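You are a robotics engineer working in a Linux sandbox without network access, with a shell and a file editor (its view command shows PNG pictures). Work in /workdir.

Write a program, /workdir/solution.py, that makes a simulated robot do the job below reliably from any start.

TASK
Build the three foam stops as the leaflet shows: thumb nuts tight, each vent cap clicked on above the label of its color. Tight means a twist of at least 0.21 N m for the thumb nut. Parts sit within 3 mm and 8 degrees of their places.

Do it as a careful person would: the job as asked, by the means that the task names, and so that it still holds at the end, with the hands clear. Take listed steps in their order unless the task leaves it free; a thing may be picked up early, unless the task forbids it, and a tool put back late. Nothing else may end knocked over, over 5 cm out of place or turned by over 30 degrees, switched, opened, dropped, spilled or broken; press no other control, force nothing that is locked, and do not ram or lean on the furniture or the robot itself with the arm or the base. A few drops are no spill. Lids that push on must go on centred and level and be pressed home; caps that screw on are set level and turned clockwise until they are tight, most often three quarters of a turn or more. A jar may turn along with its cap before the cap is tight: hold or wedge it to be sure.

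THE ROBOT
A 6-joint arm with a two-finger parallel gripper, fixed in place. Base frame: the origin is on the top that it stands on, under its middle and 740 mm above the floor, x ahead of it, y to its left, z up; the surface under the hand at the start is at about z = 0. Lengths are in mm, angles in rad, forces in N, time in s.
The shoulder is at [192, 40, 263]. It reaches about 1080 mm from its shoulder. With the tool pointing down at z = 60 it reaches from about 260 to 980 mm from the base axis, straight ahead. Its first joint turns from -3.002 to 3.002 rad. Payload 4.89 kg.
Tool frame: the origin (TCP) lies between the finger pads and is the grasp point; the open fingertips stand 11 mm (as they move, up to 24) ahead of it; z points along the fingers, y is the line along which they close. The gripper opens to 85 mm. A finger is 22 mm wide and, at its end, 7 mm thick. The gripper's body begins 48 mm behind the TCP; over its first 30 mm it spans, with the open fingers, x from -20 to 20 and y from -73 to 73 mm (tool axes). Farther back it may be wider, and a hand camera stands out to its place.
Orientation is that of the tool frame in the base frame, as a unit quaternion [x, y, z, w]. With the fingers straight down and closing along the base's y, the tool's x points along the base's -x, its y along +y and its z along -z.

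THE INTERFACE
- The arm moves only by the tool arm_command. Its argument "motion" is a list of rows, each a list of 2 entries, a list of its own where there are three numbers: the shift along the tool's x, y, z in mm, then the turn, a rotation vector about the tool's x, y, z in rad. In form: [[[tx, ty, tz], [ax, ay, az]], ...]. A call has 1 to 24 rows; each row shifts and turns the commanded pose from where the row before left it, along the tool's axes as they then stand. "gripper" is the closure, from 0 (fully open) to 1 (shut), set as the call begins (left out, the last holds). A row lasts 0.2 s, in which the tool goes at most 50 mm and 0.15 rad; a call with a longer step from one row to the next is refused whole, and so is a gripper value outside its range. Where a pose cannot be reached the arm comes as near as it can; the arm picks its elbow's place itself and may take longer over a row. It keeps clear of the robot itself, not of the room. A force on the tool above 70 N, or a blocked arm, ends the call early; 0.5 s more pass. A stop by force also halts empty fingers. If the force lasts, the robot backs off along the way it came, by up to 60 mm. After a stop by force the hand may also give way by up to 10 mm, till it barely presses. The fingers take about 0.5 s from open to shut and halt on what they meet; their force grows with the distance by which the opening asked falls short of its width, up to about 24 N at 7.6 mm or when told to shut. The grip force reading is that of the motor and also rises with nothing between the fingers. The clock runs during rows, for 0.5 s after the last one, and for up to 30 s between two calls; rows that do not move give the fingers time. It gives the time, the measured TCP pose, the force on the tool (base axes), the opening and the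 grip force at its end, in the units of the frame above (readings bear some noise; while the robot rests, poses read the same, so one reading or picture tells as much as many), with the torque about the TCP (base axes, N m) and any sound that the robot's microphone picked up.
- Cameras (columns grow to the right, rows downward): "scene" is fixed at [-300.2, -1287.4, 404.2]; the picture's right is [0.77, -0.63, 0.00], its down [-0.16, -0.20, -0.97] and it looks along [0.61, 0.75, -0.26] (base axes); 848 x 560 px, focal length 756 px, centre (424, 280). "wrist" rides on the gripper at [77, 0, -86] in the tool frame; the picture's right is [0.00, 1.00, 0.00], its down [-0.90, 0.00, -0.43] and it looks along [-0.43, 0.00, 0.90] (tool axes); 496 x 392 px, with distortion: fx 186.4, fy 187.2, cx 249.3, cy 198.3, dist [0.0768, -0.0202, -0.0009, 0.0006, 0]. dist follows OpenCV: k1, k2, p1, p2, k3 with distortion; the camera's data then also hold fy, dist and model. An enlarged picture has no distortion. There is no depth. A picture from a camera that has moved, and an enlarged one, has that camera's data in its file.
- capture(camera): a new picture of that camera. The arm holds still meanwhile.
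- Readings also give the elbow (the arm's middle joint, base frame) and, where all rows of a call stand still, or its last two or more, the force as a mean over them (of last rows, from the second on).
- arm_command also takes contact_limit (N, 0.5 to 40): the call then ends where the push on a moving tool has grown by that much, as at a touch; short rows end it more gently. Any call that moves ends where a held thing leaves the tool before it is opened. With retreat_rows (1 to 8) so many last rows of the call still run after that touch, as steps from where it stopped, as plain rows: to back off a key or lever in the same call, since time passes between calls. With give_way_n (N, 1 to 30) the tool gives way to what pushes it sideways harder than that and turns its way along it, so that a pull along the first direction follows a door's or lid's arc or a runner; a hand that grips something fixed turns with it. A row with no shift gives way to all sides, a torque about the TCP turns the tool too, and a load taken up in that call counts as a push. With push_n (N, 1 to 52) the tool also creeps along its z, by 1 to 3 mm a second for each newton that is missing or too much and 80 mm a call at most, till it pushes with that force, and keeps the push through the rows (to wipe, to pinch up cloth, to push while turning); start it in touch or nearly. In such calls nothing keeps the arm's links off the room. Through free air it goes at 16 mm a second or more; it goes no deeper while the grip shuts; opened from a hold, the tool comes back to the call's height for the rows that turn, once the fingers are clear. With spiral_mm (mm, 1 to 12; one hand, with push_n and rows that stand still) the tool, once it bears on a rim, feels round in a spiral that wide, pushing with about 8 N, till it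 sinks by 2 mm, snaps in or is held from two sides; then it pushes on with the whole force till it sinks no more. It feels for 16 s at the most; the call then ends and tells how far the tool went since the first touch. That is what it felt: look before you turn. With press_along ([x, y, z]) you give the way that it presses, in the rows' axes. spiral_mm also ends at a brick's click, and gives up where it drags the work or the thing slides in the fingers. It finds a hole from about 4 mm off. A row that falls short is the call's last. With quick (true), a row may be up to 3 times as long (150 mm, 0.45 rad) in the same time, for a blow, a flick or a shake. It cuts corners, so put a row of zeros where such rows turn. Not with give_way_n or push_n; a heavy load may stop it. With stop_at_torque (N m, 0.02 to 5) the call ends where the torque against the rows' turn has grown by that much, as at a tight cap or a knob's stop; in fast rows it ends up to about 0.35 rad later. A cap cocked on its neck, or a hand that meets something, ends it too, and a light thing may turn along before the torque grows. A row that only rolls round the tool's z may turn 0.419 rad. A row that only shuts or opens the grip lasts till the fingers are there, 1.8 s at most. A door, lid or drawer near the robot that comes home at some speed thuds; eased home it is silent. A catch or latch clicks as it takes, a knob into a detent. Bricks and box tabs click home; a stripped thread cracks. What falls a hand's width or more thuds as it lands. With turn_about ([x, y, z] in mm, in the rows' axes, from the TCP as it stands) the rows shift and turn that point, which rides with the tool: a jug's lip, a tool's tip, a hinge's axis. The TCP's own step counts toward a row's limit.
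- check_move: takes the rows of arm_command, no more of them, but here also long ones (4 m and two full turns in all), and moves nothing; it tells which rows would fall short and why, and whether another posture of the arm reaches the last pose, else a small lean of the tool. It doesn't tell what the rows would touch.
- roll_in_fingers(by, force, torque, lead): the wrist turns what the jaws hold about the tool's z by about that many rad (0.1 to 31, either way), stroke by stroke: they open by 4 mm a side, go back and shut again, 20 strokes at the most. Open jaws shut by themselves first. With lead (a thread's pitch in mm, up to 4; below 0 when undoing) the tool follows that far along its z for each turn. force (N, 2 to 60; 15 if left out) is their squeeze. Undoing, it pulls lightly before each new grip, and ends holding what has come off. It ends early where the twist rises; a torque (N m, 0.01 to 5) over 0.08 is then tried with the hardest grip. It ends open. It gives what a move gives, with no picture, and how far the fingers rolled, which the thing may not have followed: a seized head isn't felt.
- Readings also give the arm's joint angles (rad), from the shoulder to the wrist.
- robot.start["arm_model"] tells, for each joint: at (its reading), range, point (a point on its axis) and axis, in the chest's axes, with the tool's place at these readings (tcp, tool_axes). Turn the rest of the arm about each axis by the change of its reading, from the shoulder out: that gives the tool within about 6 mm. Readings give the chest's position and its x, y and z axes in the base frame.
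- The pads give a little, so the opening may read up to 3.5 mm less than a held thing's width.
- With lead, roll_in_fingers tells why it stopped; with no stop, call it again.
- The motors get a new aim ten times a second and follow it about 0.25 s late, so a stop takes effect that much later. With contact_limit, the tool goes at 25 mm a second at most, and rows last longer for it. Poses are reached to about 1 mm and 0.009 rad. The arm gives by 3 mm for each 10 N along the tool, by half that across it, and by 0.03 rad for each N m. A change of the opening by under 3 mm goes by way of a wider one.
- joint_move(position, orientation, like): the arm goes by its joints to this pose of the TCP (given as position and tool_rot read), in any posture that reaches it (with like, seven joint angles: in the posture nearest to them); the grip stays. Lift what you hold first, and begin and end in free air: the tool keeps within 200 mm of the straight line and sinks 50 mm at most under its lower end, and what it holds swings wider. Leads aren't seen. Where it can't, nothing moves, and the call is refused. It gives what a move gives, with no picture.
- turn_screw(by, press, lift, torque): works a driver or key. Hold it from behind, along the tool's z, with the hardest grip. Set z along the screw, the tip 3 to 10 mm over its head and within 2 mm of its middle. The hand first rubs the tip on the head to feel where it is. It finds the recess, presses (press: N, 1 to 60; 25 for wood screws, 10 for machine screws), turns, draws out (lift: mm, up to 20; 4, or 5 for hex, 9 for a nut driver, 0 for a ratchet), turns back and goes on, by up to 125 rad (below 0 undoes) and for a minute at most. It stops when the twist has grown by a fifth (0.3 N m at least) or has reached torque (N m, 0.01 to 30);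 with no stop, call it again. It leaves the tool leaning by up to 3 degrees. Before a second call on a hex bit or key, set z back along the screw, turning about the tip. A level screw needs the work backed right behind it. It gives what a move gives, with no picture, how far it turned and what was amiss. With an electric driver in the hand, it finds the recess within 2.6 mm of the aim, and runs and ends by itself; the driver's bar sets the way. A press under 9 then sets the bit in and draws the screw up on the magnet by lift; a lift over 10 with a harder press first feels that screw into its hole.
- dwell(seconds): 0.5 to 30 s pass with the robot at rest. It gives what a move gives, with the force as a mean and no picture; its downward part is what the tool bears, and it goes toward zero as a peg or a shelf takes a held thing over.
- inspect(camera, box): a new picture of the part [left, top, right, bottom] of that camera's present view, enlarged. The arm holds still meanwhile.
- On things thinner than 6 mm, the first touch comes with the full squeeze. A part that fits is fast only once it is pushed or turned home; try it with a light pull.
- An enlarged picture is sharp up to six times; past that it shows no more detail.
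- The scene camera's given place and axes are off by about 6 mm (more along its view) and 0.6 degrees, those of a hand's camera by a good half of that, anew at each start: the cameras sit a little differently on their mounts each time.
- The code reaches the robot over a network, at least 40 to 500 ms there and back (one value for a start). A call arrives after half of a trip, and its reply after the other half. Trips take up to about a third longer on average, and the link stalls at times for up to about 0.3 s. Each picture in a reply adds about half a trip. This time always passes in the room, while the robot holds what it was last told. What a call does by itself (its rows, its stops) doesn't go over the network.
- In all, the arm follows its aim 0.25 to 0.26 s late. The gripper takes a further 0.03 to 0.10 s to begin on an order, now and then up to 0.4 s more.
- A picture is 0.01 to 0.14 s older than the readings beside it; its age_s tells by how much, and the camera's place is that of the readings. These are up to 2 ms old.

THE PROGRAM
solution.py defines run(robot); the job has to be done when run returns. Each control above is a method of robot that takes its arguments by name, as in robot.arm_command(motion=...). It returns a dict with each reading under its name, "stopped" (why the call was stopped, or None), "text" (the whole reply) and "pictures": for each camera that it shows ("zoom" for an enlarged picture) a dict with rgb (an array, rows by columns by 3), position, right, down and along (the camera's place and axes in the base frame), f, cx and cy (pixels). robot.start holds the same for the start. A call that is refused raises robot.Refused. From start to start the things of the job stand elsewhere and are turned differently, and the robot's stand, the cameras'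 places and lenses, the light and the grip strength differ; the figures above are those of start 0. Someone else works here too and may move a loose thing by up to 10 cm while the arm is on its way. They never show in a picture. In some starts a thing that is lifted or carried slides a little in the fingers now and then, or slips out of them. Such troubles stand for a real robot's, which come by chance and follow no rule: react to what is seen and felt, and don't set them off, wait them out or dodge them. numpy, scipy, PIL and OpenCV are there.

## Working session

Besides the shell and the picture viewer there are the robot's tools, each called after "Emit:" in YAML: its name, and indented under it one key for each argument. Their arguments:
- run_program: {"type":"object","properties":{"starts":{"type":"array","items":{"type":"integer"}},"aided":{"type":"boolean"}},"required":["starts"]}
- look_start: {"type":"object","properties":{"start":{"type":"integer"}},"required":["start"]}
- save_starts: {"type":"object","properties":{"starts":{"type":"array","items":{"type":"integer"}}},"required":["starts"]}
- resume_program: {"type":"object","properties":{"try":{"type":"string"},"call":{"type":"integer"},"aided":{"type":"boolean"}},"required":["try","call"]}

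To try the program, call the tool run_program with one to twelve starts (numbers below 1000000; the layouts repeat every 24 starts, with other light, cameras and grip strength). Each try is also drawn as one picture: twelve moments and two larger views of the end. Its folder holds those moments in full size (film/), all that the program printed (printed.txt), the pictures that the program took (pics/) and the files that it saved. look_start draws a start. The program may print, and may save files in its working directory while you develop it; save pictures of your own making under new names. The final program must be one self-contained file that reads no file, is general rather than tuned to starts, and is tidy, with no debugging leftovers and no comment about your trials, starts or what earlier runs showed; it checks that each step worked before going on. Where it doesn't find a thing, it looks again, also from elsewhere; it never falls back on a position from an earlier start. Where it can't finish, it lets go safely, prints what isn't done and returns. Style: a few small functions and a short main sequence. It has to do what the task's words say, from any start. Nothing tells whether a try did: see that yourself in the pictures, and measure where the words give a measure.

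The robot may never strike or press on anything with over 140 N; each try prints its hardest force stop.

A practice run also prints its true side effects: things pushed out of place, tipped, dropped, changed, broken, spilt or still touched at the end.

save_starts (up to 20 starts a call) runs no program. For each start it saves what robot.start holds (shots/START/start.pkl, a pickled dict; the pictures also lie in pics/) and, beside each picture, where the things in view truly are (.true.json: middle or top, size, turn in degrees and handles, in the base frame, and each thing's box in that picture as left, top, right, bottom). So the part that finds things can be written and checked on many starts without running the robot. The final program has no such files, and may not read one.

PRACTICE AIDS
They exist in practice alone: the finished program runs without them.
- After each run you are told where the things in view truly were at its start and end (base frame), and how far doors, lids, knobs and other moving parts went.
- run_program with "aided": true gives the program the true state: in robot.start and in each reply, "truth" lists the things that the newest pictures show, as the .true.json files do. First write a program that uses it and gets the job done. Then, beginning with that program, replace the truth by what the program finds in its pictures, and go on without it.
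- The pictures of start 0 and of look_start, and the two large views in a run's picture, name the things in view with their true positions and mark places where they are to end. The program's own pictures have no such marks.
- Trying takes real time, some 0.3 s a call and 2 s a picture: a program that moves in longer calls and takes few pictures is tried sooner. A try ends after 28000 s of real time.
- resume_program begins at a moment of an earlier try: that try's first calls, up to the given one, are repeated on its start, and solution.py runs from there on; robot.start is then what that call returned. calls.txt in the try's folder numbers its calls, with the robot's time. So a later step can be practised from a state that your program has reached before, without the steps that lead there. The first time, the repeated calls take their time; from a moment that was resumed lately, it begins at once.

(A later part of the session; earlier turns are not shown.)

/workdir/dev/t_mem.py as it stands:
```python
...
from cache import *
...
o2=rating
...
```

```bash
cd /workdir && ls && ls dev src && wc -l src/*.py && cat dev/t_mem.py && cat dev/cache.py && diff -r dev/src_v3 src
```

```text
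dev
old
pics
runs
shots
solution.py
src
start0
dev:
a.py
b.py
build.sh
c.py
cache
cache.py
cal.py
cal0.pkl
cal_0.pkl
cal_10.pkl
cal_6.pkl
cal_7.pkl
clean_v1.py
clean_v2.py
clean_v3.py
dig.sh
e1.py
e2.py
ed.py
ends.py
expA.py
expF.py
expG.py
expT.py
expU.py
fallen.py
hook.py
lib0.py
load.py
m1.png
m2.png
m3.png
mk.sh
mont.py
newpost.py
replay.py
slips.py
src_v3
t2.py
t_aim.py
t_all.py
t_all2.py
t_bench.py
t_cover.py
t_det.py
t_far.py
t_first.py
t_fit.py
t_margin.py
t_margin2.py
t_mem.py
t_plan.py
t_plate.py
t_post.py
t_resurvey.py
t_round.py
t_seat.py
t_self.py
t_self2.py
t_tour.py
tr0.py
trace.py
trace_base.py
u.py
zooms.py

src:
00_head.py
05_arm.py
10_view.py
20_plate.py
30_parts.py
40_eyes.py
50_bench.py
55_plan.py
60_build.py
   81 src/00_head.py
  227 src/05_arm.py
   81 src/10_view.py
   92 src/20_plate.py
  200 src/30_parts.py
  105 src/40_eyes.py
  127 src/50_bench.py
  132 src/55_plan.py
  306 src/60_build.py
 1351 total
import sys,resource; sys.path.insert(0,'dev')
def mem(tag):
    print(f'{tag:28s} rss {rss:.0f} anon {int(an)/1024:.0f} peak {resource.getrusage(0).ru_maxrss/1024:.0f} MB cpu {time.process_time():.1f}',flush=True)
import time; mem('python')
from cache import *
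mem('imports')
plate,W,L=cached(sys.argv[1]); import copy; W=W+[copy.deepcopy(v) for v in W[:8]]; mem('views')
old=Bench.add_parts
def ap(s,v,k,g): old(s,v,k,g); mem(k.name)
Bench.add_parts=ap
o2=rating
def rating(v,p):
    if p.middle.ndim>1 and len(p.middle)>100: print('   n',len(p.middle))
    return o2(v,p)
import load; load.rating=rating
e=A(); e.arm=A(); b=Bench(e,plate,W); mem('survey'); print({k:(str(v.dtype)) for k,v in W[0].shades.items()},len(b.loose))
plan_fitting(b,[p for p in b.loose if p.kind==SEAL],0); mem('plan')
W2=[copy.deepcopy(v) for v in W[:16]]; b.loose=[p for p in b.loose if p.kind!=HEAD]; b.survey(W2); mem('resurvey')
import sys; sys.path.insert(0,'dev')
from t_margin import *
def cached(run):
    """plate, first views, loose parts"""
    f=f'dev/cache/{run}.pkl'; os.makedirs('dev/cache',exist_ok=True)
    if not os.path.exists(f):
        plate,W=tour_of(run); e=A(); e.arm=A(); b=Bench(e,plate,W)
        for v in W: v.__dict__.pop('shades',None)
        pickle.dump(((plate.middle,plate.yaw,plate.colours),[v.__dict__ for v in W],[(p.kind.name,p.middle) for p in b.loose]),open(f,'wb'))
    p,D,L=pickle.load(open(f,'rb')); W=[]
    for d in D: v=View.__new__(View); v.__dict__.update(d); W.append(v)
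    return Plate(*p),W,[Part(KINDS[k],m,UP,True) for k,m in L]
ALL=[f'020_start{s}' for s in range(12,18)]+[f'018_start{s}' for s in (24,25,27,28,29,31,32,34)]+[f'019_start{s}' for s in (26,30,48,52,53,57)]+[f'016_start{s}' for s in (0,2,6,7,9,11)]
if __name__=='__main__':
  for run in ALL[int(sys.argv[1])::2]:
    plate,W,L=cached(run); S=[p.middle for p in L if p.kind==SEAL]; cap=[p for p in L if p.kind==CAPS['orange']][0]
    pts={'cap':cap.middle+3*flat(np.arange(6.)),'label':plate.point((plate.colours.index('orange')-1)*PITCH+np.array([-33,33,0,0])[:,None],np.array([0,0,10,-10])[:,None],4.3),'rail':np.array([at_z((a+b)/2,12) for a in S for b in S if 60<gap(a,b)<80]+[at_z(a,20) for a in S])}
    R={k:[] for k in pts}; U=[]
    for v in W:
        hue,sat,val=cv2.split(cv2.cvtColor(v.rgb/np.float32(255),cv2.COLOR_RGB2HSV)); u=np.median(val[(sat>0.27)&(val>0.1)&(hue>148)&(hue<205)]); U.append(u)
        for k,p in pts.items():
            ok=v.shows(p)&(v.read(sat>0.45,p)>0.9)&(abs(v.read(hue,p)-28)<14); R[k]+=list(v.read(val,p)[ok]/u)
    print(run[4:],'usual %.2f'%np.median(U),*[f'{k} '+' '.join('%.2f'%x for x in np.percentile(r,[10,50,90])) for k,r in R.items()],flush=True)
diff -r dev/src_v3/00_head.py src/00_head.py
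11c11
< from functools import cache, cached_property
---
> from functools import cache, lru_cache
diff -r dev/src_v3/10_view.py src/10_view.py
43,45c43,45
<     @cached_property
<     def shades(self):
<         """For each shade, an image that steps up by about one onto a thing of that shade."""
---
>     @lru_cache(maxsize=100)
>     def shade(self, name):
>         """An image that steps up by about one onto a thing of that shade."""
64c64
<                 "glass": np.maximum((warmth - usual_warmth) / 0.11, -0.5) * clear}
---
>                 "glass": np.maximum((warmth - usual_warmth) / 0.11, -0.5) * clear}[name]
diff -r dev/src_v3/20_plate.py src/20_plate.py
49c49
<     maps = {c: np.max([view.read(view.shades[c], grid) for view in views], 0) for c in LABEL_COLOURS + ("table",)}
---
>     maps = {c: np.max([view.read(view.shade(c), grid) for view in views], 0) for c in LABEL_COLOURS + ("table",)}
diff -r dev/src_v3/30_parts.py src/30_parts.py
117c117
<     middles, image = part.middle[..., None, :], view.shades[part.kind.shade]
---
>     middles, image = part.middle[..., None, :], view.shade(part.kind.shade)
127c127
<         score *= np.clip(view.read(view.shades["grey"], within), 0, 1).mean(-1)
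---
>         score *= np.clip(view.read(view.shade("grey"), within), 0, 1).mean(-1)
129c129
<         score *= np.clip(view.read(view.shades["bright"], within).mean(-1), 0, 1)
---
>         score *= np.clip(view.read(view.shade("bright"), within).mean(-1), 0, 1)
133c133
<     behind_leaflet = (view.read(view.shades["paper"], within).mean(-1) > 0.5) & (part.kind != TUBE)
---
>     behind_leaflet = (view.read(view.shade("paper"), within).mean(-1) > 0.5) & (part.kind != TUBE)
139c139,145
<     best = -np.sort([-likeness(view, part) for view in views], 0)[:4]
---
>     middles = np.atleast_2d(part.middle)
>     scores = np.full((len(views), len(middles)), np.nan)
>     for view, row in zip(views, scores):
>         shown = np.flatnonzero(view.shows(middles))
>         for batch in np.array_split(shown, len(shown) // 500 + 1):      # to spare memory
>             row[batch] = likeness(view, replace(part, middle=middles[batch]))
>     best = -np.sort(-scores, 0)[:4]
142a149,154
> def stands_out(view, shade, points):
>     """Which points have more of the shade than their surroundings."""
>     image = np.float32(view.shade(shade))
>     return view.read(image - cv2.blur(image, (71, 71)), points) > 0.45
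> 
> 
145,146c157
<     middles, images = ground + model.middle, [np.float32(view.shades[model.kind.shade]) for view in views]
<     images = [image - cv2.blur(image, (71, 71)) for image in images]
---
>     middles = ground + model.middle
149,150c160,161
<         stands_out = [view.read(image, middles + shift) > 0.45 for view, image in zip(views, images)]
<         middles = middles[np.sum(np.logical_and(shown, stands_out), 0) > 0.22 * sum(shown)]
---
>         marked = [stands_out(view, model.kind.shade, middles + shift) for view in views]
>         middles = middles[np.sum(np.logical_and(shown, marked), 0) > 0.22 * sum(shown)]
166c177
<             found, clear = find_edges(view, view.shades[part.kind.shade], points, outward, span)
---
>             found, clear = find_edges(view, view.shade(part.kind.shade), points, outward, span)
diff -r dev/src_v3/50_bench.py src/50_bench.py
9c9
<         votes = sum(seen & (view.read(view.shades[shade], ground) > 0.5) for view, seen in zip(views, shown))
---
>         votes = sum(seen & (view.read(view.shade(shade), ground) > 0.5) for view, seen in zip(views, shown))
```

```bash
cd /workdir && cat src/00_head.py src/05_arm.py src/10_view.py
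```

```text
"""Builds the three foam stops: seals, floats, sight tubes, heads, thumb nuts, vent caps.

The hand camera finds the plate by its labels, is calibrated on them, and finds the parts by their silhouettes.
Each part is then picked up and lowered onto its rod by feel. After a setback the robot looks again and goes on.

Lengths are in mm, angles in rad. A tool orientation is given by its heading (the side that the hand camera is on)
and its lean (which raises that side, so that a rod passes beside the palm).
"""
from contextlib import suppress
from dataclasses import dataclass, replace
from functools import cache, lru_cache
from itertools import chain, permutations, product

import cv2
import numpy as np
from scipy import ndimage
from scipy.optimize import least_squares
from scipy.spatial.distance import cdist
from scipy.spatial.transform import Rotation as Rot

UP = np.array([0.0, 0.0, 1.0])
STILL = [[0, 0, 0], [0, 0, 0]]

SHOULDER = np.array([60.0, 0.0, 263.0])
UPPER_ARM, FOREARM, SIDE_OFFSET, WRIST_LINK, TOOL_LENGTH = 425.0, 392.0, 134.0, 100.0, 242.0
LINK_RADII = (58, 48, 58, 50, 42)       # from the upper arm out
CAMERA, CAMERA_PITCH = np.array([77.0, 0.0, -86.0]), 0.445
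STAND = (-140, 150, -215, 215, 105)     # the robot's own: from and to x, from and to y, top
POLE = np.array([-70.0, -155.0, 0.0])   # on that stand
CARRY_Z, CARRY_FOOT = 225.0, 195.0      # how high the empty hand and a part's foot travel
GAPE = 16.0                             # how much wider than a part the fingers open

PITCH, LABEL_SIZE, LABEL_Z, LABEL_TO_ROD = 98.0, (74.0, 26.0), 4.3, 47.0
LABEL_COLOURS = ("red", "green", "orange")
ROD_TOP, SPIGOT_TOP = 166.0, 50.0
CELL = 4                                # of the table's map
THREAD, NUT_TIPS = 1.0, 141.5           # the rod's pitch, the fingertips' height by a nut
TIGHT, FIRM = 0.21, 0.36                # the twist asked for, and one that leaves no doubt, in N m
ATTEMPTS, HOPELESS = 10, 150.0          # goes at one step; the cost beyond which a plan is no good


class Setback(Exception):
    """A step went wrong in a way that another go may mend."""


class Unfinished(Exception):
    """The job can't be finished."""


def flat(angle):
    """The level direction at this angle."""
    return np.stack([np.cos(angle), np.sin(angle), np.zeros_like(angle)], -1)


def bearing_of(vector):
    return np.arctan2(vector[1], vector[0])


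def wrap(angle):
    return (angle + np.pi) % (2 * np.pi) - np.pi


def unit(vectors):
    return vectors / np.linalg.norm(vectors, axis=-1, keepdims=True)


def gap(a, b):
    """The distance across the table."""
    return np.linalg.norm((a - b)[..., :2], axis=-1)


def at_z(point, z):
    return np.r_[point[:2], z]


def cost_of(choice):
    return choice[0]


def quality_of(fit):
    return fit[1]


# ---------------------------------------------------------------- the arm

def orientation(heading, lean):
    upright = np.column_stack([flat(heading), flat(heading - np.pi / 2), -UP])
    return upright @ Rot.from_rotvec([0, lean, 0]).as_matrix()


def heading_and_lean(axes):
    return np.arctan2(axes[0, 1], -axes[1, 1]), np.arctan2(axes[2, 0], -axes[2, 2])


def turn_between(axes, other):
    return Rot.from_matrix(axes.T @ other).as_rotvec()


def closure(opening):
    return float(np.clip(1 - opening / 85, 0, 1))


def finger_reach(opening):
    """How far the fingertips stand ahead of the TCP."""
    return 24 - 54 * (1 - np.sqrt(1 - (max(opening / 2 - 5, 0) / 57) ** 2))


@cache
def hand_points(opening, spacing=12):
    """Points all over the fingers, their links, the palm, the camera and the box opposite, in the tool's frame."""
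    pad, tip = opening / 2, finger_reach(opening)
    boxes = [(-11, 11, pad, pad + 7, tip - 22, tip), (-12, 12, pad, pad + 14, tip - 42, tip - 24),
             (-15, 15, pad, max(pad + 32, 50), tip - 70, tip - 44), (-20, 20, 0, 70, -110, -62),
             (-20, 20, 0, 25, -60, -48), (65, 101, 0, 15, -120, -84), (-57, -34, 0, 25, -130, -92)]
    half = np.array([point for box in boxes for point in product(
        *[np.linspace(a, b, int((b - a) / spacing) + 2) for a, b in zip(box[::2], box[1::2])])])
    return np.vstack([half, half * [1, -1, 1]])


def wrist_and_azimuth(tcp, axes):
    """The wrist's place from the shoulder, and the way that the arm points."""
    wrist = tcp - TOOL_LENGTH * axes[:, 2] - SHOULDER
    return wrist, bearing_of(wrist) - np.arcsin(SIDE_OFFSET / max(gap(wrist, 0), SIDE_OFFSET))


def meets_itself(lines, hand):
    """Whether the links, given as rows of points from the base out, or the hand come too near the robot."""
    body, wrist = lines[:3].reshape(-1, 3), lines[-2:].reshape(-1, 3)
    return (np.any(gap(lines[2], POLE) < 72) or np.any(gap(lines[4:], POLE) < 87)
            or np.any(gap(lines[3], POLE) < np.interp(range(12), [0, 10], [72, 87]))
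            or cdist(wrist, body).min() < 145 or cdist(hand, body).min() < 100)


def posture(tcp, axes):
    """How strained the arm is, and balls (x, y, z, radius) round its links; None if it can't take the pose."""
    wrist, azimuth = wrist_and_azimuth(tcp, axes)
    side = flat(azimuth + np.pi / 2)
    link = unit(np.cross(axes[:, 2], side))
    roll = np.arctan2(np.cross(axes[:, 0], link) @ axes[:, 2], -link @ axes[:, 0])
    knuckle = wrist - WRIST_LINK * link - SIDE_OFFSET * side
    span = np.linalg.norm(knuckle)
    if gap(wrist, 0) < SIDE_OFFSET + 50 or not 175 < span < UPPER_ARM + FOREARM - 2 or abs(roll) > 2.88 or azimuth < -2:
        return None
    along = (span ** 2 + UPPER_ARM ** 2 - FOREARM ** 2) / (2 * span)
    elbow = (along * knuckle + np.sqrt(UPPER_ARM ** 2 - along ** 2) * np.cross(knuckle, side)) / span
    links = np.array([(-160 * UP, 0 * UP), (0 * UP, 190 * side), (138 * side, elbow + 138 * side), (elbow, knuckle),
                      (knuckle, knuckle + 40 * side), (knuckle + 130 * side, wrist), (wrist, wrist + 115 * axes[:, 2])])
    lines = SHOULDER + np.linspace(links[:, 0], links[:, 1], 12, axis=1)
    if meets_itself(lines, tcp + hand_points(85, 99) @ axes.T):
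        return None
    strain = abs(roll) / 3 + max(span - 780, 0) / 10
    return strain, np.column_stack([lines[2:].reshape(-1, 3), np.repeat(LINK_RADII, 12)])


def clearance(points, radii, posts):
    """The least room between these balls and upright posts (x, y, radius, top)."""
    across = cdist(points[:, :2], posts[:, :2]) - posts[:, 2]
    above = points[:, 2:] - posts[:, 3]
    distance = np.maximum(np.maximum(across, above), 0.7 * (across + above))
    return (distance.min(1, initial=100) - radii).min(initial=100)


@cache
def stand_posts():
    x1, x2, y1, y2, top = STAND
    return np.array([[x, y, 15, top] for x in np.linspace(x1, x2 - 15, 12) for y in np.linspace(y1 + 15, y2 - 15, 24)])


def way_out(tcp, axes):
    """From where the hand can go straight up: here, or back along the fingers if they are by the robot's stand."""
    hemmed_in = clearance(tcp + hand_points(40) @ axes.T, 0, stand_posts()) < 15
    return tcp - 60 * axes[:, 2] * hemmed_in


def route(start, goal, height, detour):
    """Poses that lead up to the height, round the base, and straight down; with a detour, at an easy distance."""
    stops, poses = [], [(way_out(*start), start[1])]
    for tcp, axes in (poses[0], goal):
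        (wrist, azimuth), (heading, lean) = wrist_and_azimuth(tcp, axes), heading_and_lean(axes)
        heading = azimuth + np.pi + wrap(heading - azimuth - np.pi)
        stops.append([bearing_of(wrist), gap(wrist, 0), max(tcp[2], height), heading, lean])
    if detour:
        stops[1:1] = [[max(bearing, -1.45), np.clip(radius, 450, 700), *rest] for bearing, radius, *rest in stops]
    for here, there in zip(stops, stops[1:]):
        sweep = np.abs(np.subtract(here, there)) @ [max(here[1], there[1]) / 60, 1 / 60, 1 / 60, 5, 5]
        for bearing, radius, z, heading, lean in np.linspace(here, there, int(sweep) + 2):
            axes = orientation(heading, lean)
            poses.append((at_z(SHOULDER + radius * flat(bearing) + TOOL_LENGTH * axes[:, 2], z), axes))
    return poses + [goal]


def rows_through(tcp, axes, poses):
    """The rows that lead from this pose through the others, each with the pose that it reaches."""
    for goal, goal_axes in poses:
        turn = turn_between(axes, goal_axes)
        count = int(max(np.linalg.norm(goal - tcp) / 48, np.linalg.norm(turn) / 0.145)) + 1
        shift, turn = (goal - tcp) / count, turn / count
        for _ in range(count):
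            row = [(axes.T @ shift).tolist(), turn.tolist()]
            tcp, axes = tcp + shift, axes @ Rot.from_rotvec(turn).as_matrix()
            yield row, tcp, axes


class Arm:
    """Moves the tool. Rows count from the commanded pose, so this keeps an estimate of it: the aim."""

    def __init__(self, robot):
        self.robot = robot
        self.tall = np.zeros((0, 4))    # the posts that routes must keep clear of
        self.snapped = False
        self.note(robot.start, fresh=True)

    def note(self, reply, fresh=False, feeling=False):
        """Takes in a reply; tells whether the call ran to its end. Only a call that feels its way may end early."""
        self.reply, self.opening = reply, reply["opening"]
        self.tcp, self.axes = np.array(reply["position"]), Rot.from_quat(reply["tool_rot"]).as_matrix()
        self.snapped |= any(line.startswith("heard") and "snap" in line for line in reply["text"].splitlines())
        stop = "a pose was out of reach" if "out of reach" in reply["text"] else reply["stopped"]
        if fresh or stop:
            self.aim, self.aim_axes, self.doubt = self.tcp, self.axes, 1.0
        trust = self.doubt / (self.doubt + 1)
        self.aim, self.doubt = self.aim + trust * (self.tcp - self.aim), trust
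        self.aim_axes = self.aim_axes @ Rot.from_rotvec(0.25 * turn_between(self.aim_axes, self.axes)).as_matrix()
        mishaps = ("left the tool", "its limit", "out of reach", "blocked")
        if stop and (not feeling or any(words in stop for words in mishaps)):
            raise Setback(stop.split(";")[0])
        return not stop

    def follow(self, poses, **options):
        """Goes through the poses; tells whether it got to the last one without a touch."""
        rows = list(rows_through(self.aim, self.aim_axes, poses))
        for first in range(0, len(rows), 24):
            batch = rows[first:first + 24]
            self.doubt += 0.03 + (np.linalg.norm(batch[-1][1] - self.aim) / 150) ** 2
            self.aim, self.aim_axes = batch[-1][1:]
            reply = self.robot.arm_command(motion=[row[0] for row in batch], **options)
            if not self.note(reply, feeling="contact_limit" in options):
                return False
        return True

    def line(self, goal, axes=None, **options):
        return self.follow([(goal, self.aim_axes if axes is None else axes)], **options)

    def lift(self, z):
        free = way_out(self.aim, self.aim_axes)
        self.follow([(free, self.aim_axes), (at_z(free, max(free[2], z)), self.aim_axes)])

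    def feel(self, goal, axes, force):
        """Goes toward the goal till a touch; tells whether there was none. A jerk of the arm can pass for a touch."""
        before = np.inf
        while not self.line(goal, axes, contact_limit=force):
            left = np.linalg.norm(goal - self.tcp)
            if not 3 < left < before - 1.5:
                return False
            before = left
        return True

    def fits(self, tcp, axes):
        """Whether the robot can take this pose, clear of all tall things, also with a part in the hand."""
        _, balls = posture(tcp, axes) or (None, None)
        hand = tcp + np.vstack([hand_points(85, 99) @ axes.T, (CARRY_FOOT - CARRY_Z) * UP])
        return (balls is not None and clearance(hand, 10, self.tall) > 0
                and clearance(balls[:, :3], balls[:, 3], self.tall) > 0)

    def travel(self, goal, axes, height=CARRY_Z, **options):
        """Takes the first of a few routes that fits, or the one that fits best."""
        best = (np.inf, None)
        for rise, detour in product((0, 60, 110), (False, True)):
            poses = route((self.aim, self.aim_axes), (goal, axes), height + rise, detour)
            best = min(best, (sum(not self.fits(*pose) for pose in poses[:-1]), poses), key=cost_of)
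            if best[0] == 0:
                break
        self.follow(best[1], **options)

    def unfold(self):
        """If the arm is bent over backwards, swings it away from the pole and brings it over to the front."""
        _, back, _, bend, *_ = self.reply["joint angles"]
        for shoulder, elbow in np.linspace((back, bend), (0, 1.7), 4) if back < -0.8 else ():
            tilts = np.array([shoulder, shoulder + elbow])
            ahead, up = np.array([np.sin(tilts), np.cos(tilts)]) @ [UPPER_ARM, FOREARM]
            tcp = SHOULDER + [ahead + WRIST_LINK, SIDE_OFFSET, up - TOOL_LENGTH]
            joints = [0, shoulder, 0, elbow, shoulder + elbow, np.pi / 2, 0]
            self.note(self.robot.joint_move(position=tcp.tolist(), orientation=[0, 1, 0, 0], like=joints), fresh=True)

    def settle(self, goal, axes):
        """Corrects the pose till it reads close to the goal; tells whether nothing was in the way."""
        for _ in range(3):
            if gap(self.tcp, goal) > 0.5 or abs(self.tcp[2] - goal[2]) > 1:
                self.doubt += 0.3
                if not self.line(goal, axes, contact_limit=8):
                    return False
        return True

    def grip(self, opening):
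        self.note(self.robot.arm_command(motion=[STILL], gripper=closure(opening)))

    def push(self, force, **options):
        """Presses straight down with this force; tells whether nothing gave way."""
        down = (self.axes.T @ -UP).tolist()
        reply = self.robot.arm_command(motion=[STILL] * 4, push_n=force, press_along=down, **options)
        return self.note(reply, fresh=True, feeling=True)

    def roll(self, angle, lead=0.0, **options):
        """Turns about the tool's z, going along it by the lead for each turn; tells whether it got to the end."""
        count = int(abs(angle) / 0.4) + 1
        row = [[0, 0, lead * angle / count / (2 * np.pi)], [0, 0, angle / count]]
        reply = self.robot.arm_command(motion=[row] * count, **options)
        return self.note(reply, fresh=True, feeling="stop_at_torque" in options)
# ---------------------------------------------------------------- pictures

class View:
    """A picture and its camera."""

    def __init__(self, picture):
        self.rgb = picture["rgb"]
        self.size = np.array(self.rgb.shape[1::-1])
        self.focal = np.array([picture["f"], picture.get("fy", picture["f"])])
        self.middle = np.array([picture["cx"], picture["cy"]])
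        self.dist = np.array(picture.get("dist", np.zeros(5)), float)
        axes = Rot.from_matrix(np.column_stack([picture[k] for k in ("right", "down", "along")])).as_matrix()
        self.eye, self.axes = self.given = np.array(picture["position"], float), axes

    def remount(self, mount):
        """Corrects the given place: a shift and a turn (mrad) on the mount, and a shift in the base frame."""
        eye, axes = self.given
        self.eye, self.axes = eye + axes @ mount[:3] + mount[6:], axes @ Rot.from_rotvec(mount[3:6] / 1000).as_matrix()
        return self

    def pixel(self, points):
        local = (points - self.eye) @ self.axes
        depth = np.maximum(local[..., 2], 1e-3)
        x, y = local[..., 0] / depth, local[..., 1] / depth
        k1, k2, p1, p2, _ = self.dist
        r2 = np.minimum(x * x + y * y, 3.5)
        gain = 1 + k1 * r2 + k2 * r2 * r2
        bent = [x * gain + 2 * p1 * x * y + p2 * (r2 + 2 * x * x), y * gain + 2 * p2 * x * y + p1 * (r2 + 2 * y * y)]
        return np.stack(bent, -1) * self.focal + self.middle

    def read(self, image, points, outside=0.0):
        """The image's values where the points show."""
        columns, rows = np.moveaxis(self.pixel(points) - 0.5, -1, 0)
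        return ndimage.map_coordinates(image.astype(np.float32), [rows, columns], order=1, cval=outside)

    def shows(self, points):
        """Which points are in the picture and not behind the open hand."""
        local = (points - self.eye) @ self.axes
        x, y = np.moveaxis(local[..., :2] / np.maximum(local[..., 2:], 1e-3), -1, 0)
        inside = np.all(abs(self.pixel(points) - self.size / 2) < self.size / 2 - 1, -1)
        return inside & ((y < 0.16) | ((abs(x) < 0.34) & (y < 0.7)))

    @lru_cache(maxsize=100)
    def shade(self, name):
        """An image that steps up by about one onto a thing of that shade."""
        rgb = cv2.GaussianBlur(self.rgb / np.float32(255), (0, 0), 0.6)
        hue, sat, val = cv2.split(cv2.cvtColor(rgb, cv2.COLOR_RGB2HSV))
        warmth = np.log((rgb[..., 0] + 0.02) / (rgb[..., 1] + 0.02))
        strong, table = (sat > 0.5) & (val > 0.13), (sat > 0.27) & (val > 0.1) & (hue > 148) & (hue < 205)
        usual_sat, usual_val, usual_warmth = (np.median(image[table | ~table.any()]) for image in (sat, val, warmth))
        clear = (warmth < 0.08) & (val > 0.6 * usual_val) & ((sat < 0.3) | table)
        dark = 2 * np.log(usual_val / np.maximum(val, 0.04))
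        grey = np.clip(2 - abs(warmth - 0.05) / 0.2, 0, 1.2)
        return {"table": (sat > 0.45 * usual_sat) & (val > 0.08) & (hue > 140) & (hue < 210),
                "red": strong & ((hue < 14) | (hue > 340)),
                "orange": strong & (hue >= 18) & (hue < 38) & (val > 0.3),
                "yellow": (strong | (val > 0.85)) & (hue >= 34) & (hue < 80),
                "brass": ((sat > 0.5) | (val > 0.85)) & (val > 0.06) & (hue >= 32) & (hue < 105),
                "bright": val / usual_val - 0.3,
                "dark": dark, "grey": grey * (val < 1.5 * usual_val), "metal": np.maximum(dark, grey),
                "paper": (sat < 0.25) & (val > 1.3 * usual_val),
                "wood": (sat > 0.45) & (hue > 12) & (hue < 38) & (val < 1.5 * usual_val),
                "green": (sat > 0.4) & (val > 0.13) & (hue > 85) & (hue < 145),
                "glass": np.maximum((warmth - usual_warmth) / 0.11, -0.5) * clear}[name]


def find_edges(view, image, points, outward, span):
    """Where the image falls most steeply within the span of each point, and by how much it falls there."""
    offsets = np.linspace(-span, span, 41)
    profiles = view.read(image, points[:, None] + outward[:, None] * offsets[:, None], np.nan)
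    fall = np.nan_to_num(-ndimage.gaussian_filter1d(profiles, 1.5, axis=1, order=1))
    peak = fall.argmax(1)[:, None]
    weights = np.maximum(fall - 0.5 * fall.max(1, keepdims=True), 0) * (abs(np.arange(41) - peak) < 10) + 1e-12
    clear = (fall * (abs(offsets - offsets[peak]) < 1.6)).sum(1) * (abs(peak[:, 0] - 20) < 19)
    return points + outward * ((weights * offsets).sum(1) / weights.sum(1))[:, None], clear


def level_grid(middle, half, step, z):
    ticks = np.arange(-half, half + step / 2, step)
    x, y = np.meshgrid(middle[0] + ticks, middle[1] + ticks, indexing="ij")
    return np.stack([x, y, np.full_like(x, z)], -1)
```

```bash
cd /workdir && cat src/20_plate.py src/30_parts.py src/40_eyes.py
```

```text
# ---------------------------------------------------------------- the base plate

@dataclass
class Plate:
    middle: np.ndarray      # of the middle label
    yaw: float              # of the row; the rods stand to its left
    colours: tuple

    def point(self, along, across, z=0.0):
        """A place by the plate's own axes; z counts from the table."""
        return self.middle + along * flat(self.yaw) + across * flat(self.yaw + np.pi / 2) + (z - LABEL_Z) * UP

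    def rod(self, station):
        return self.point((station - 1) * PITCH, LABEL_TO_ROD)

    def covers(self, points):
        along, across = ((points - self.middle) @ flat(self.yaw + turn) for turn in (0, np.pi / 2))
        return (abs(along) < 160) & (across > -20) & (across < 98)

    def label_edges(self):
        """Points on the labels' edges and their outward directions."""
        length, width = LABEL_SIZE
        rim = [(t * length, s * width / 2, s * np.pi / 2) for s in (-1, 1) for t in np.linspace(-0.42, 0.42, 10)]
        rim += [(s * length / 2, t * width, np.arccos(s)) for s in (-1, 1) for t in np.linspace(-0.35, 0.35, 8)]
        along, across, angle = np.array([(a + k * PITCH, b, c) for k in (-1, 0, 1) for a, b, c in rim]).T
        return self.point(along[:, None], across[:, None], LABEL_Z), flat(self.yaw + angle)


def label_scores(maps, step):
    """For each order of the colours, how well a row of labels shows at each cell of these maps, along their x."""
    def cover(colour, along, across, length, width):
        mean = cv2.blur(maps[colour], (int(width / step) | 1, int(length / step) | 1))
        return np.roll(mean, (-round(along / step), -round(across / step)), (0, 1))

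    def label(colour, along):
        return np.clip(2 * cover(colour, along, 0, *LABEL_SIZE) - 2 * cover(colour, along, 0, 100, 70), 0, 1) ** 0.5

    labels = {(colour, k): label(colour, (k - 1) * PITCH) for colour in LABEL_COLOURS for k in range(3)}
    bare = cover("table", 0, -50, 280, 40) - cover("table", 0, 50, 280, 60)
    for order in permutations(LABEL_COLOURS):
        yield order, (sum(labels[colour, k] for k, colour in enumerate(order)) + bare) / 4


def spot_plate(views, middle, half, step):
    """The score, from 0 to 1, of the place where three labels in a row show best, and the plate there."""
    grid = level_grid(middle, half, step, LABEL_Z)
    maps = {c: np.max([view.read(view.shade(c), grid) for view in views], 0) for c in LABEL_COLOURS + ("table",)}
    size, best = len(grid), (-1.0, None)
    for degrees in np.arange(0, 360, step / 2):
        turn = cv2.getRotationMatrix2D((size / 2 - 0.5,) * 2, -degrees, 1)
        turned = {colour: cv2.warpAffine(image, turn, (size, size)) for colour, image in maps.items()}
        for order, score in label_scores(turned, step):
            if score.max() > best[0]:
                along, across = (np.array(np.unravel_index(score.argmax(), score.shape)) - (size - 1) / 2) * step
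                plate = Plate(grid.mean((0, 1)), np.radians(degrees), order)
                best = (score.max(), replace(plate, middle=plate.point(along, across, LABEL_Z)))
    return best


def camera_shift(views, tcps):
    """By how much the hand camera's given places are off from the tool's, in the base frame."""
    lever = np.vstack([np.hstack([view.given[1], np.eye(3)]) for view in views])
    offsets = np.ravel([tcp - view.given[0] for view, tcp in zip(views, tcps)])
    return np.linalg.lstsq(lever, offsets, rcond=None)[0][3:]


def edge_planes(view, plate, span):
    """Which of the labels' edge points show, and the planes through the eye that they lie in, in the camera's axes."""
    points, outward = plate.label_edges()
    found, fall = find_edges(view, np.ptp(view.rgb, axis=2), points, outward, span)
    return fall > 20, unit(np.cross(found - view.eye, np.cross(outward, UP))) @ view.axes


def calibrate(views, tcps, plate):
    """Fits the plate's place and the hand camera's mount to the labels' edges; also gives the share that fits."""
    def model(x):
        for view in views:
            view.remount(np.r_[x[4:], shift])
        return Plate(x[:3], x[3] / 100, plate.colours)

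    def misses(x):
        rim = model(x).label_edges()[0]
        return np.concatenate([(planes * ((rim - view.eye) @ view.axes)).sum(1)[clear]
                               for view, (clear, planes) in zip(views, edges)])

    shift, x = camera_shift(views, tcps), np.r_[plate.middle, plate.yaw * 100, np.zeros(6)]
    for span in (9, 7, 5, 3, 2.5):
        edges = [edge_planes(view, model(x), span) for view in views]
        x = least_squares(lambda x: np.r_[misses(x), x[4:] / 30], x, loss="cauchy", f_scale=span / 8).x
    return model(x), np.r_[x[4:], shift], np.sum(abs(misses(x)) < 0.6) / sum(len(clear) for clear, _ in edges)


# ---------------------------------------------------------------- the parts

@dataclass(frozen=True)
class Kind:
    name: str
    shade: str              # what sets it off in a picture
    profile: tuple          # its corners (radius, height), from the foot up
    seat: float             # its foot over the table, once it is put on
    tips: float             # the fingertips over its foot, as it is held
    lean: float = 0.0       # the best lean of the hand
    rest: float = 0.0       # its foot over the table, as it lies ready

    @property
    def radius(self):
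        return max(radius for radius, _ in self.profile)

    @property
    def height(self):
        return self.profile[-1][1]

    @property
    def waist(self):
        """From and to where it is widest, counted from its middle."""
        heights = [height - self.height / 2 for radius, height in self.profile if radius == self.radius]
        return heights[0], heights[-1]

    @property
    def reversible(self):
        return self.profile[0][0] == self.profile[-1][0]


SEAL = Kind("seal", "dark", ((24.8, 0), (25.3, 2.5), (24.8, 5)), 38, -5, 0.5, 15)
FLOAT = Kind("float", "yellow", ((11.5, 0), (14, 2.5), (14, 33.5), (11.5, 36)), 50, 14, 0.5)
TUBE = Kind("sight tube", "glass", ((23, 0), (23, 80)), 43, 60)
HEAD = Kind("head", "metal", ((18, 0), (25.3, 8), (25.3, 22)), 115, 9.5)
NUT = Kind("thumb nut", "brass", ((7.5, 0), (14.2, 3.5), (14.2, 12.5)), 142.6, 2)
CAPS = {colour: Kind(f"{colour} vent cap", colour, ((9, 0), (9, 14), (6.5, 19)), 156.5, 4) for colour in LABEL_COLOURS}
ACROSS, ANY_WAY = np.array([1, 1, 0, 0, 0, 0]), np.ones(6)


@dataclass(eq=False)
class Part:
    kind: Kind
    middle: np.ndarray      # or an array of places to try
    axis: np.ndarray        # from its foot to its top
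    known: bool = False     # whether its posture is sure

    @classmethod
    def standing(cls, kind, foot):
        return cls(kind, foot + kind.height / 2 * UP, UP, True)

    @property
    def foot(self):
        return self.middle - self.kind.height / 2 * self.axis

    @property
    def top(self):
        return 2 * self.middle[2] - self.lowest()

    @property
    def extent(self):
        """How far it spreads from its middle, across the table."""
        return self.kind.radius if abs(self.axis[2]) > 0.9 else np.hypot(self.kind.radius, self.kind.height / 2)

    def lowest(self):
        slant = gap(self.axis, 0)
        return self.foot[2] + min(height * self.axis[2] - radius * slant for radius, height in self.kind.profile)

    def box(self, margin):
        reach = np.array([self.extent + margin] * 2 + [self.middle[2] - self.lowest()])
        return self.middle + reach * list(product((-1, 1), repeat=3))

    def outline(self, eye):
        """Points on its silhouette, and the outward directions there."""
        eye = (eye - self.middle)[..., None, :]
        aside = unit(np.cross(self.axis, eye) + 1e-9)
        toward = np.cross(aside, self.axis)
        both = self.rims(eye, toward, aside), self.flanks(eye, toward, aside)
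        points, outward = (np.concatenate(pair, -2) for pair in zip(*both))
        return self.middle[..., None, :] + points, outward

    def rims(self, eye, toward, aside):
        """The silhouette's ends: in sections through the axis, the corners that a ray from the eye grazes."""
        radii, heights = (np.array(self.kind.profile) - [0, self.kind.height / 2]).T
        corners = np.r_[radii, -radii] + 1j * np.r_[heights, heights]
        turns, hand = np.linspace(-1.44, 1.44, 12).repeat(2)[:, None], (-1) ** np.arange(24)
        out = np.cos(turns) * toward + np.sin(turns) * aside
        seen_from = (out * eye).sum(-1) + 1j * (eye @ self.axis)
        touch = corners[(np.angle(1 - corners / seen_from[..., None]) * hand[:, None]).argmin(-1)]
        normal = (seen_from - touch) / abs(seen_from - touch) * 1j * hand
        return [c.real[..., None] * out + c.imag[..., None] * self.axis for c in (touch, normal)]

    def flanks(self, eye, toward, aside):
        """The silhouette's two straight sides."""
        kind = self.kind
        levels = np.linspace(*kind.waist, int(kind.height / 12) + 3)[1:-1].repeat(2)[:, None]
        near = np.minimum(kind.radius / (toward * eye).sum(-1, keepdims=True), 1)
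        side = near * toward + np.sqrt(1 - near ** 2) * (-1) ** np.arange(len(levels))[:, None] * aside
        return kind.radius * side + levels * self.axis, side


def postures(kind, count):
    """The ways in which such a part can come to rest over the origin; a seal often leans on something."""
    turns = np.arange(count) * 2 * np.pi / count
    if kind == SEAL:
        leaning = [Part(kind, 14 * UP, unit(UP + flat(turn) / 2)) for turn in turns]
        return [Part(kind, z * UP, UP) for z in (2.5, 9, 17.5)] + leaning
    level = [Part(kind, kind.height / 2 * UP, axis) for axis in ([UP] if kind.reversible else [UP, -UP])]
    return level + [Part(kind, kind.radius * UP, flat(turn / 2 if kind.reversible else turn)) for turn in turns]


def likeness(view, part):
    """How well the part shows at each of its places, from 0 to 1; NaN where the view can't tell."""
    points, outward = part.outline(view.eye)
    middles, image = part.middle[..., None, :], view.shade(part.kind.shade)
    pixel = np.linalg.norm(middles - view.eye, axis=-1) / view.focal[0]
    step = outward * np.maximum(1.1 * pixel, 1.5)[..., None]
    shown = view.shows(points + step)
    steps = np.clip(view.read(image, points - step) - view.read(image, points + step), 0, 1)
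    score = (steps * shown).sum(-1) / np.maximum(shown.sum(-1), 0.85 * shown.shape[-1])
    within = (points + middles) / 2
    if part.kind == SEAL:                           # a ring, so lighter within
        score *= np.clip(view.read(image, points - 3 * outward) - view.read(image, within), 0, 1).mean(-1)
    if part.kind == HEAD:                           # grey all over
        score *= np.clip(view.read(view.shade("grey"), within), 0, 1).mean(-1)
    if part.kind == CAPS["orange"]:                 # brighter than wood
        score *= np.clip(view.read(view.shade("bright"), within).mean(-1), 0, 1)
    if part.kind == NUT and part.axis[2] > 0.9:     # evenly lit on top, unlike an acorn nut
        top = view.read(view.rgb[..., 0], middles + 6 * UP + 9 * flat(np.arange(8) * np.pi / 4))
        score /= 1 + (6 * top.std(-1) / (top.mean(-1) + 8)) ** 2
    behind_leaflet = (view.read(view.shade("paper"), within).mean(-1) > 0.5) & (part.kind != TUBE)
    return np.where((shown.mean(-1) > 0.7) & (pixel[..., 0] < 4.2) & ~behind_leaflet, score, np.nan)


def rating(views, part):
    """The part's likeness in the few views that show it best."""
    middles = np.atleast_2d(part.middle)
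    scores = np.full((len(views), len(middles)), np.nan)
    for view, row in zip(views, scores):
        shown = np.flatnonzero(view.shows(middles))
        for batch in np.array_split(shown, len(shown) // 500 + 1):      # to spare memory
            row[batch] = likeness(view, replace(part, middle=middles[batch]))
    best = -np.sort(-scores, 0)[:4]
    return np.nansum(best, 0) / (np.isfinite(best).sum(0) * 0.9 + 0.1 * len(best))


def stands_out(view, shade, points):
    """Which points have more of the shade than their surroundings."""
    image = np.float32(view.shade(shade))
    return view.read(image - cv2.blur(image, (71, 71)), points) > 0.45


def spot_parts(views, model, ground):
    """The parts like this model that show over these places, with their ratings."""
    middles = ground + model.middle
    for shift in 22 * flat(np.arange(3) * 2.1) if model.kind == SEAL else [0]:
        shown = [view.shows(middles + shift) for view in views]
        marked = [stands_out(view, model.kind.shade, middles + shift) for view in views]
        middles = middles[np.sum(np.logical_and(shown, marked), 0) > 0.22 * sum(shown)]
    scores, found = rating(views, replace(model, middle=middles)), []
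    while len(found) < 6 and scores.max(initial=0) > 0.3:
        near = level_grid(middles[scores.argmax()], 3, 1, middles[scores.argmax(), 2]).reshape(-1, 3)
        fine = rating(views, replace(model, middle=near))
        found.append((fine.max(), replace(model, middle=near[fine > fine.max() - 0.02].mean(0))))
        scores[gap(middles, found[-1][1].middle) < 1.8 * model.kind.radius] = 0
    return found


def fit_part(views, part, free):
    """Shifts and tilts the part, in the free ones of six ways, till its silhouettes fit; also tells how well."""
    for span in (8, 6, 4, 2.5):
        ways, offsets, count = [], [], 0
        for view in views:
            points, outward = part.outline(view.eye)
            found, clear = find_edges(view, view.shade(part.kind.shade), points, outward, span)
            ways.append(np.hstack([outward, np.cross(points - part.middle, outward) / 25])[clear > 0.3] * free)
            offsets.append(((found - points) * outward).sum(1)[clear > 0.3])
            count += len(points)
        ways, offsets = np.vstack(ways), np.concatenate(offsets)
        fit = least_squares(lambda x: np.r_[ways @ x - offsets, x / 20], np.zeros(6), loss="cauchy", f_scale=span / 5)
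        part = replace(part, middle=part.middle + fit.x[:3], axis=Rot.from_rotvec(fit.x[3:] / 25).apply(part.axis))
    return part, np.exp(-fit.fun[:-6] ** 2).sum() / count


def find_posture(views, part, floor):
    """How a part lies that is somewhere near this one, over a floor of that height; also how well that fits."""
    guesses = [replace(model, middle=model.middle + [*part.middle[:2], floor]) for model in postures(part.kind, 8)]
    fits = [fit_part(views, guess, ANY_WAY) for guess in [part] + guesses]
    fits += [fit_part(views, guess, ACROSS) for guess in guesses if abs(guess.axis[2]) == 1]
    close = [fit for fit in fits if quality_of(fit) > max(map(quality_of, fits)) - 0.12]
    part, quality = max(close, key=lambda fit: quality_of(fit) - abs(fit[0].lowest() - floor) / 20)
    if part.kind.reversible and part.axis[2] < 0:
        part.axis = -part.axis
    if part.kind != SEAL and not 0.35 < abs(part.axis[2]) < 0.94:
        part.axis = unit(part.axis * ([1, 1, 0] if abs(part.axis[2]) < 0.5 else UP))
    if part.lowest() < floor + 2.5:
        part.middle = part.middle + (floor - part.lowest()) * UP
    return part, quality


# ---------------------------------------------------------------- looking

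LOOKOUTS = (    # the camera's place along and across the plate, its height, its heading from the plate's row, its lean
    (0, -120, 380, 1.6, 0.45), (260, -140, 430, 1.9, 0.45), (400, -100, 430, -1.4, 0.0), (280, 150, 430, 1.4, 0.0),
    (240, 220, 430, 2.3, 0.0), (240, 120, 430, 0.3, 0.45), (300, 220, 430, 0.0, 0.2), (220, 310, 430, -1.7, 0.45),
    (0, 190, 380, -2.6, 0.2), (-160, 80, 430, 3.0, 0.6), (-220, 310, 430, -1.4, 0.45), (-320, 180, 430, -2.6, 0.0),
    (-360, 100, 430, -2.9, 0.2), (-400, 300, 430, 2.1, 0.0), (-280, 150, 430, 1.7, 0.0), (-260, -140, 430, 1.2, 0.45))


class Eyes:
    """Takes pictures with the hand camera."""

    def __init__(self, arm):
        self.arm, self.mount = arm, np.zeros(9)
        self.lens = arm.robot.start["pictures"]["wrist"]
        self.held = arm.axes.T @ View(self.lens).axes

    def wide(self):
        return View(self.arm.robot.capture(camera="wrist")["pictures"]["wrist"]).remount(self.mount)

    def foresee(self, tcp, axes):
        """The camera as it would stand with the tool at this pose."""
        view = View(self.lens)
        view.given = tcp + axes @ CAMERA, axes @ self.held
        return view.remount(self.mount)

    def close(self, points):
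        """An enlarged picture that holds these points."""
        view = self.foresee(self.arm.tcp, self.arm.axes)
        pixels = view.pixel(points)
        low, high = pixels.min(0), pixels.max(0)
        half = view.size / 2 * np.clip(((high - low + 16) / view.size).max(), 1 / 5, 1)
        middle = np.clip((low + high) / 2, half, view.size - half)
        reply = self.arm.robot.inspect(camera="wrist", box=np.r_[middle - half, middle + half].tolist())
        return View(reply["pictures"]["zoom"]).remount(self.mount)

    def stand(self, eye, heading, lean, serves=lambda view: True):
        """Brings the open hand's camera as near to this place and heading as it can; tells whether it could."""
        outward = unit((eye - SHOULDER) * [1, 1, 0])
        changes = product(range(-400, 301, 25), np.arange(-1.5, 1.6, 0.25))
        for slide, swing in sorted(changes, key=lambda change: abs(change[0]) / 200 + abs(change[1])):
            axes = orientation(heading + swing, lean)
            tcp = eye + slide * outward - axes @ CAMERA
            room = (self.arm.fits(tcp + shift * outward, axes) for shift in (-25, 25))
            if gap(tcp, SHOULDER) > 300 and serves(self.foresee(tcp, axes)) and all(room):
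                with suppress(Setback):
                    self.arm.travel(tcp, axes, gripper=0.0)
                    return True
                break
        return False

    def round_about(self, part, posts):
        """Enlarged pictures of the part from three places, where neither the hand nor a post hides it."""
        def serves(view):
            sight = np.linspace(view.eye, part.middle, 30)
            return (view.shows(part.box(0)).all() and all(gap(view.eye, other.eye) > 70 for other in views)
                    and clearance(sight, part.extent / 2, posts[posts[:, 3] > part.top + 15]) > 0)

        over, outward, views = at_z(part.middle, max(305, part.top + 220)), bearing_of(part.middle - SHOULDER), []
        for (away, lean), heading in product(((160, 0.2), (80, 0.6)), outward + np.array([1.2, np.pi, -1.2])):
            if len(views) < 3 and self.stand(over + away * flat(heading), heading, lean, serves):
                views.append(self.close(part.box(25)))
        return views


def find_plate(eyes):
    """Finds the plate in the first pictures, and makes sure from above; looks from elsewhere if need be."""
    views = [View(picture) for picture in eyes.arm.robot.start["pictures"].values()]
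    bearing = bearing_of(eyes.arm.tcp - SHOULDER)
    eyes.arm.unfold()
    for swing in (0, 0.6, -0.6, 1.2, -1.2):
        if swing:
            eyes.stand(SHOULDER + 450 * flat(bearing + swing) + 220 * UP, bearing + swing + np.pi, 0.0)
            views = [eyes.wide(), View(eyes.arm.robot.capture(camera="scene")["pictures"]["scene"])]
        score, plate = spot_plate(views, SHOULDER, 1000, 7)
        if score > 0.5:
            eyes.stand(plate.point(0, -70, 380), plate.yaw + np.pi / 2, CAMERA_PITCH)
            score, plate = spot_plate([eyes.wide()], plate.middle, 260, 2)
            if score > 0.7:
                return plate
    raise Unfinished("the plate with its three labels was not found")


def tour(eyes, plate, aside=0.0):
    """Takes pictures from all round the plate; with aside, from somewhat other places."""
    for along, across, z, heading, lean in LOOKOUTS:
        if eyes.stand(plate.point(along * (1 + aside), across + 100 * aside, z), plate.yaw + heading + aside, lean):
            yield eyes.wide()


def measure_plate(eyes, plate):
    """Calibrates on the labels during two tours; gives the plate's exact place and the tours' views."""
    rim, wides, closes, tcps = plate.label_edges()[0], [], [], []
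    for view in chain(tour(eyes, plate), tour(eyes, plate, 0.3)):
        wides.append(view)
        if view.shows(rim).mean() > 0.6:
            closes.append(eyes.close(rim))
            tcps.append(eyes.arm.tcp)
    for across in (0, -6, 6) if len(closes) > 3 else ():
        exact, eyes.mount, share = calibrate(closes, tcps, replace(plate, middle=plate.point(0, across, LABEL_Z)))
        if share > 0.6:
            return exact, [view.remount(eyes.mount) for view in wides]
    raise Unfinished("the plate's place could not be measured")
```

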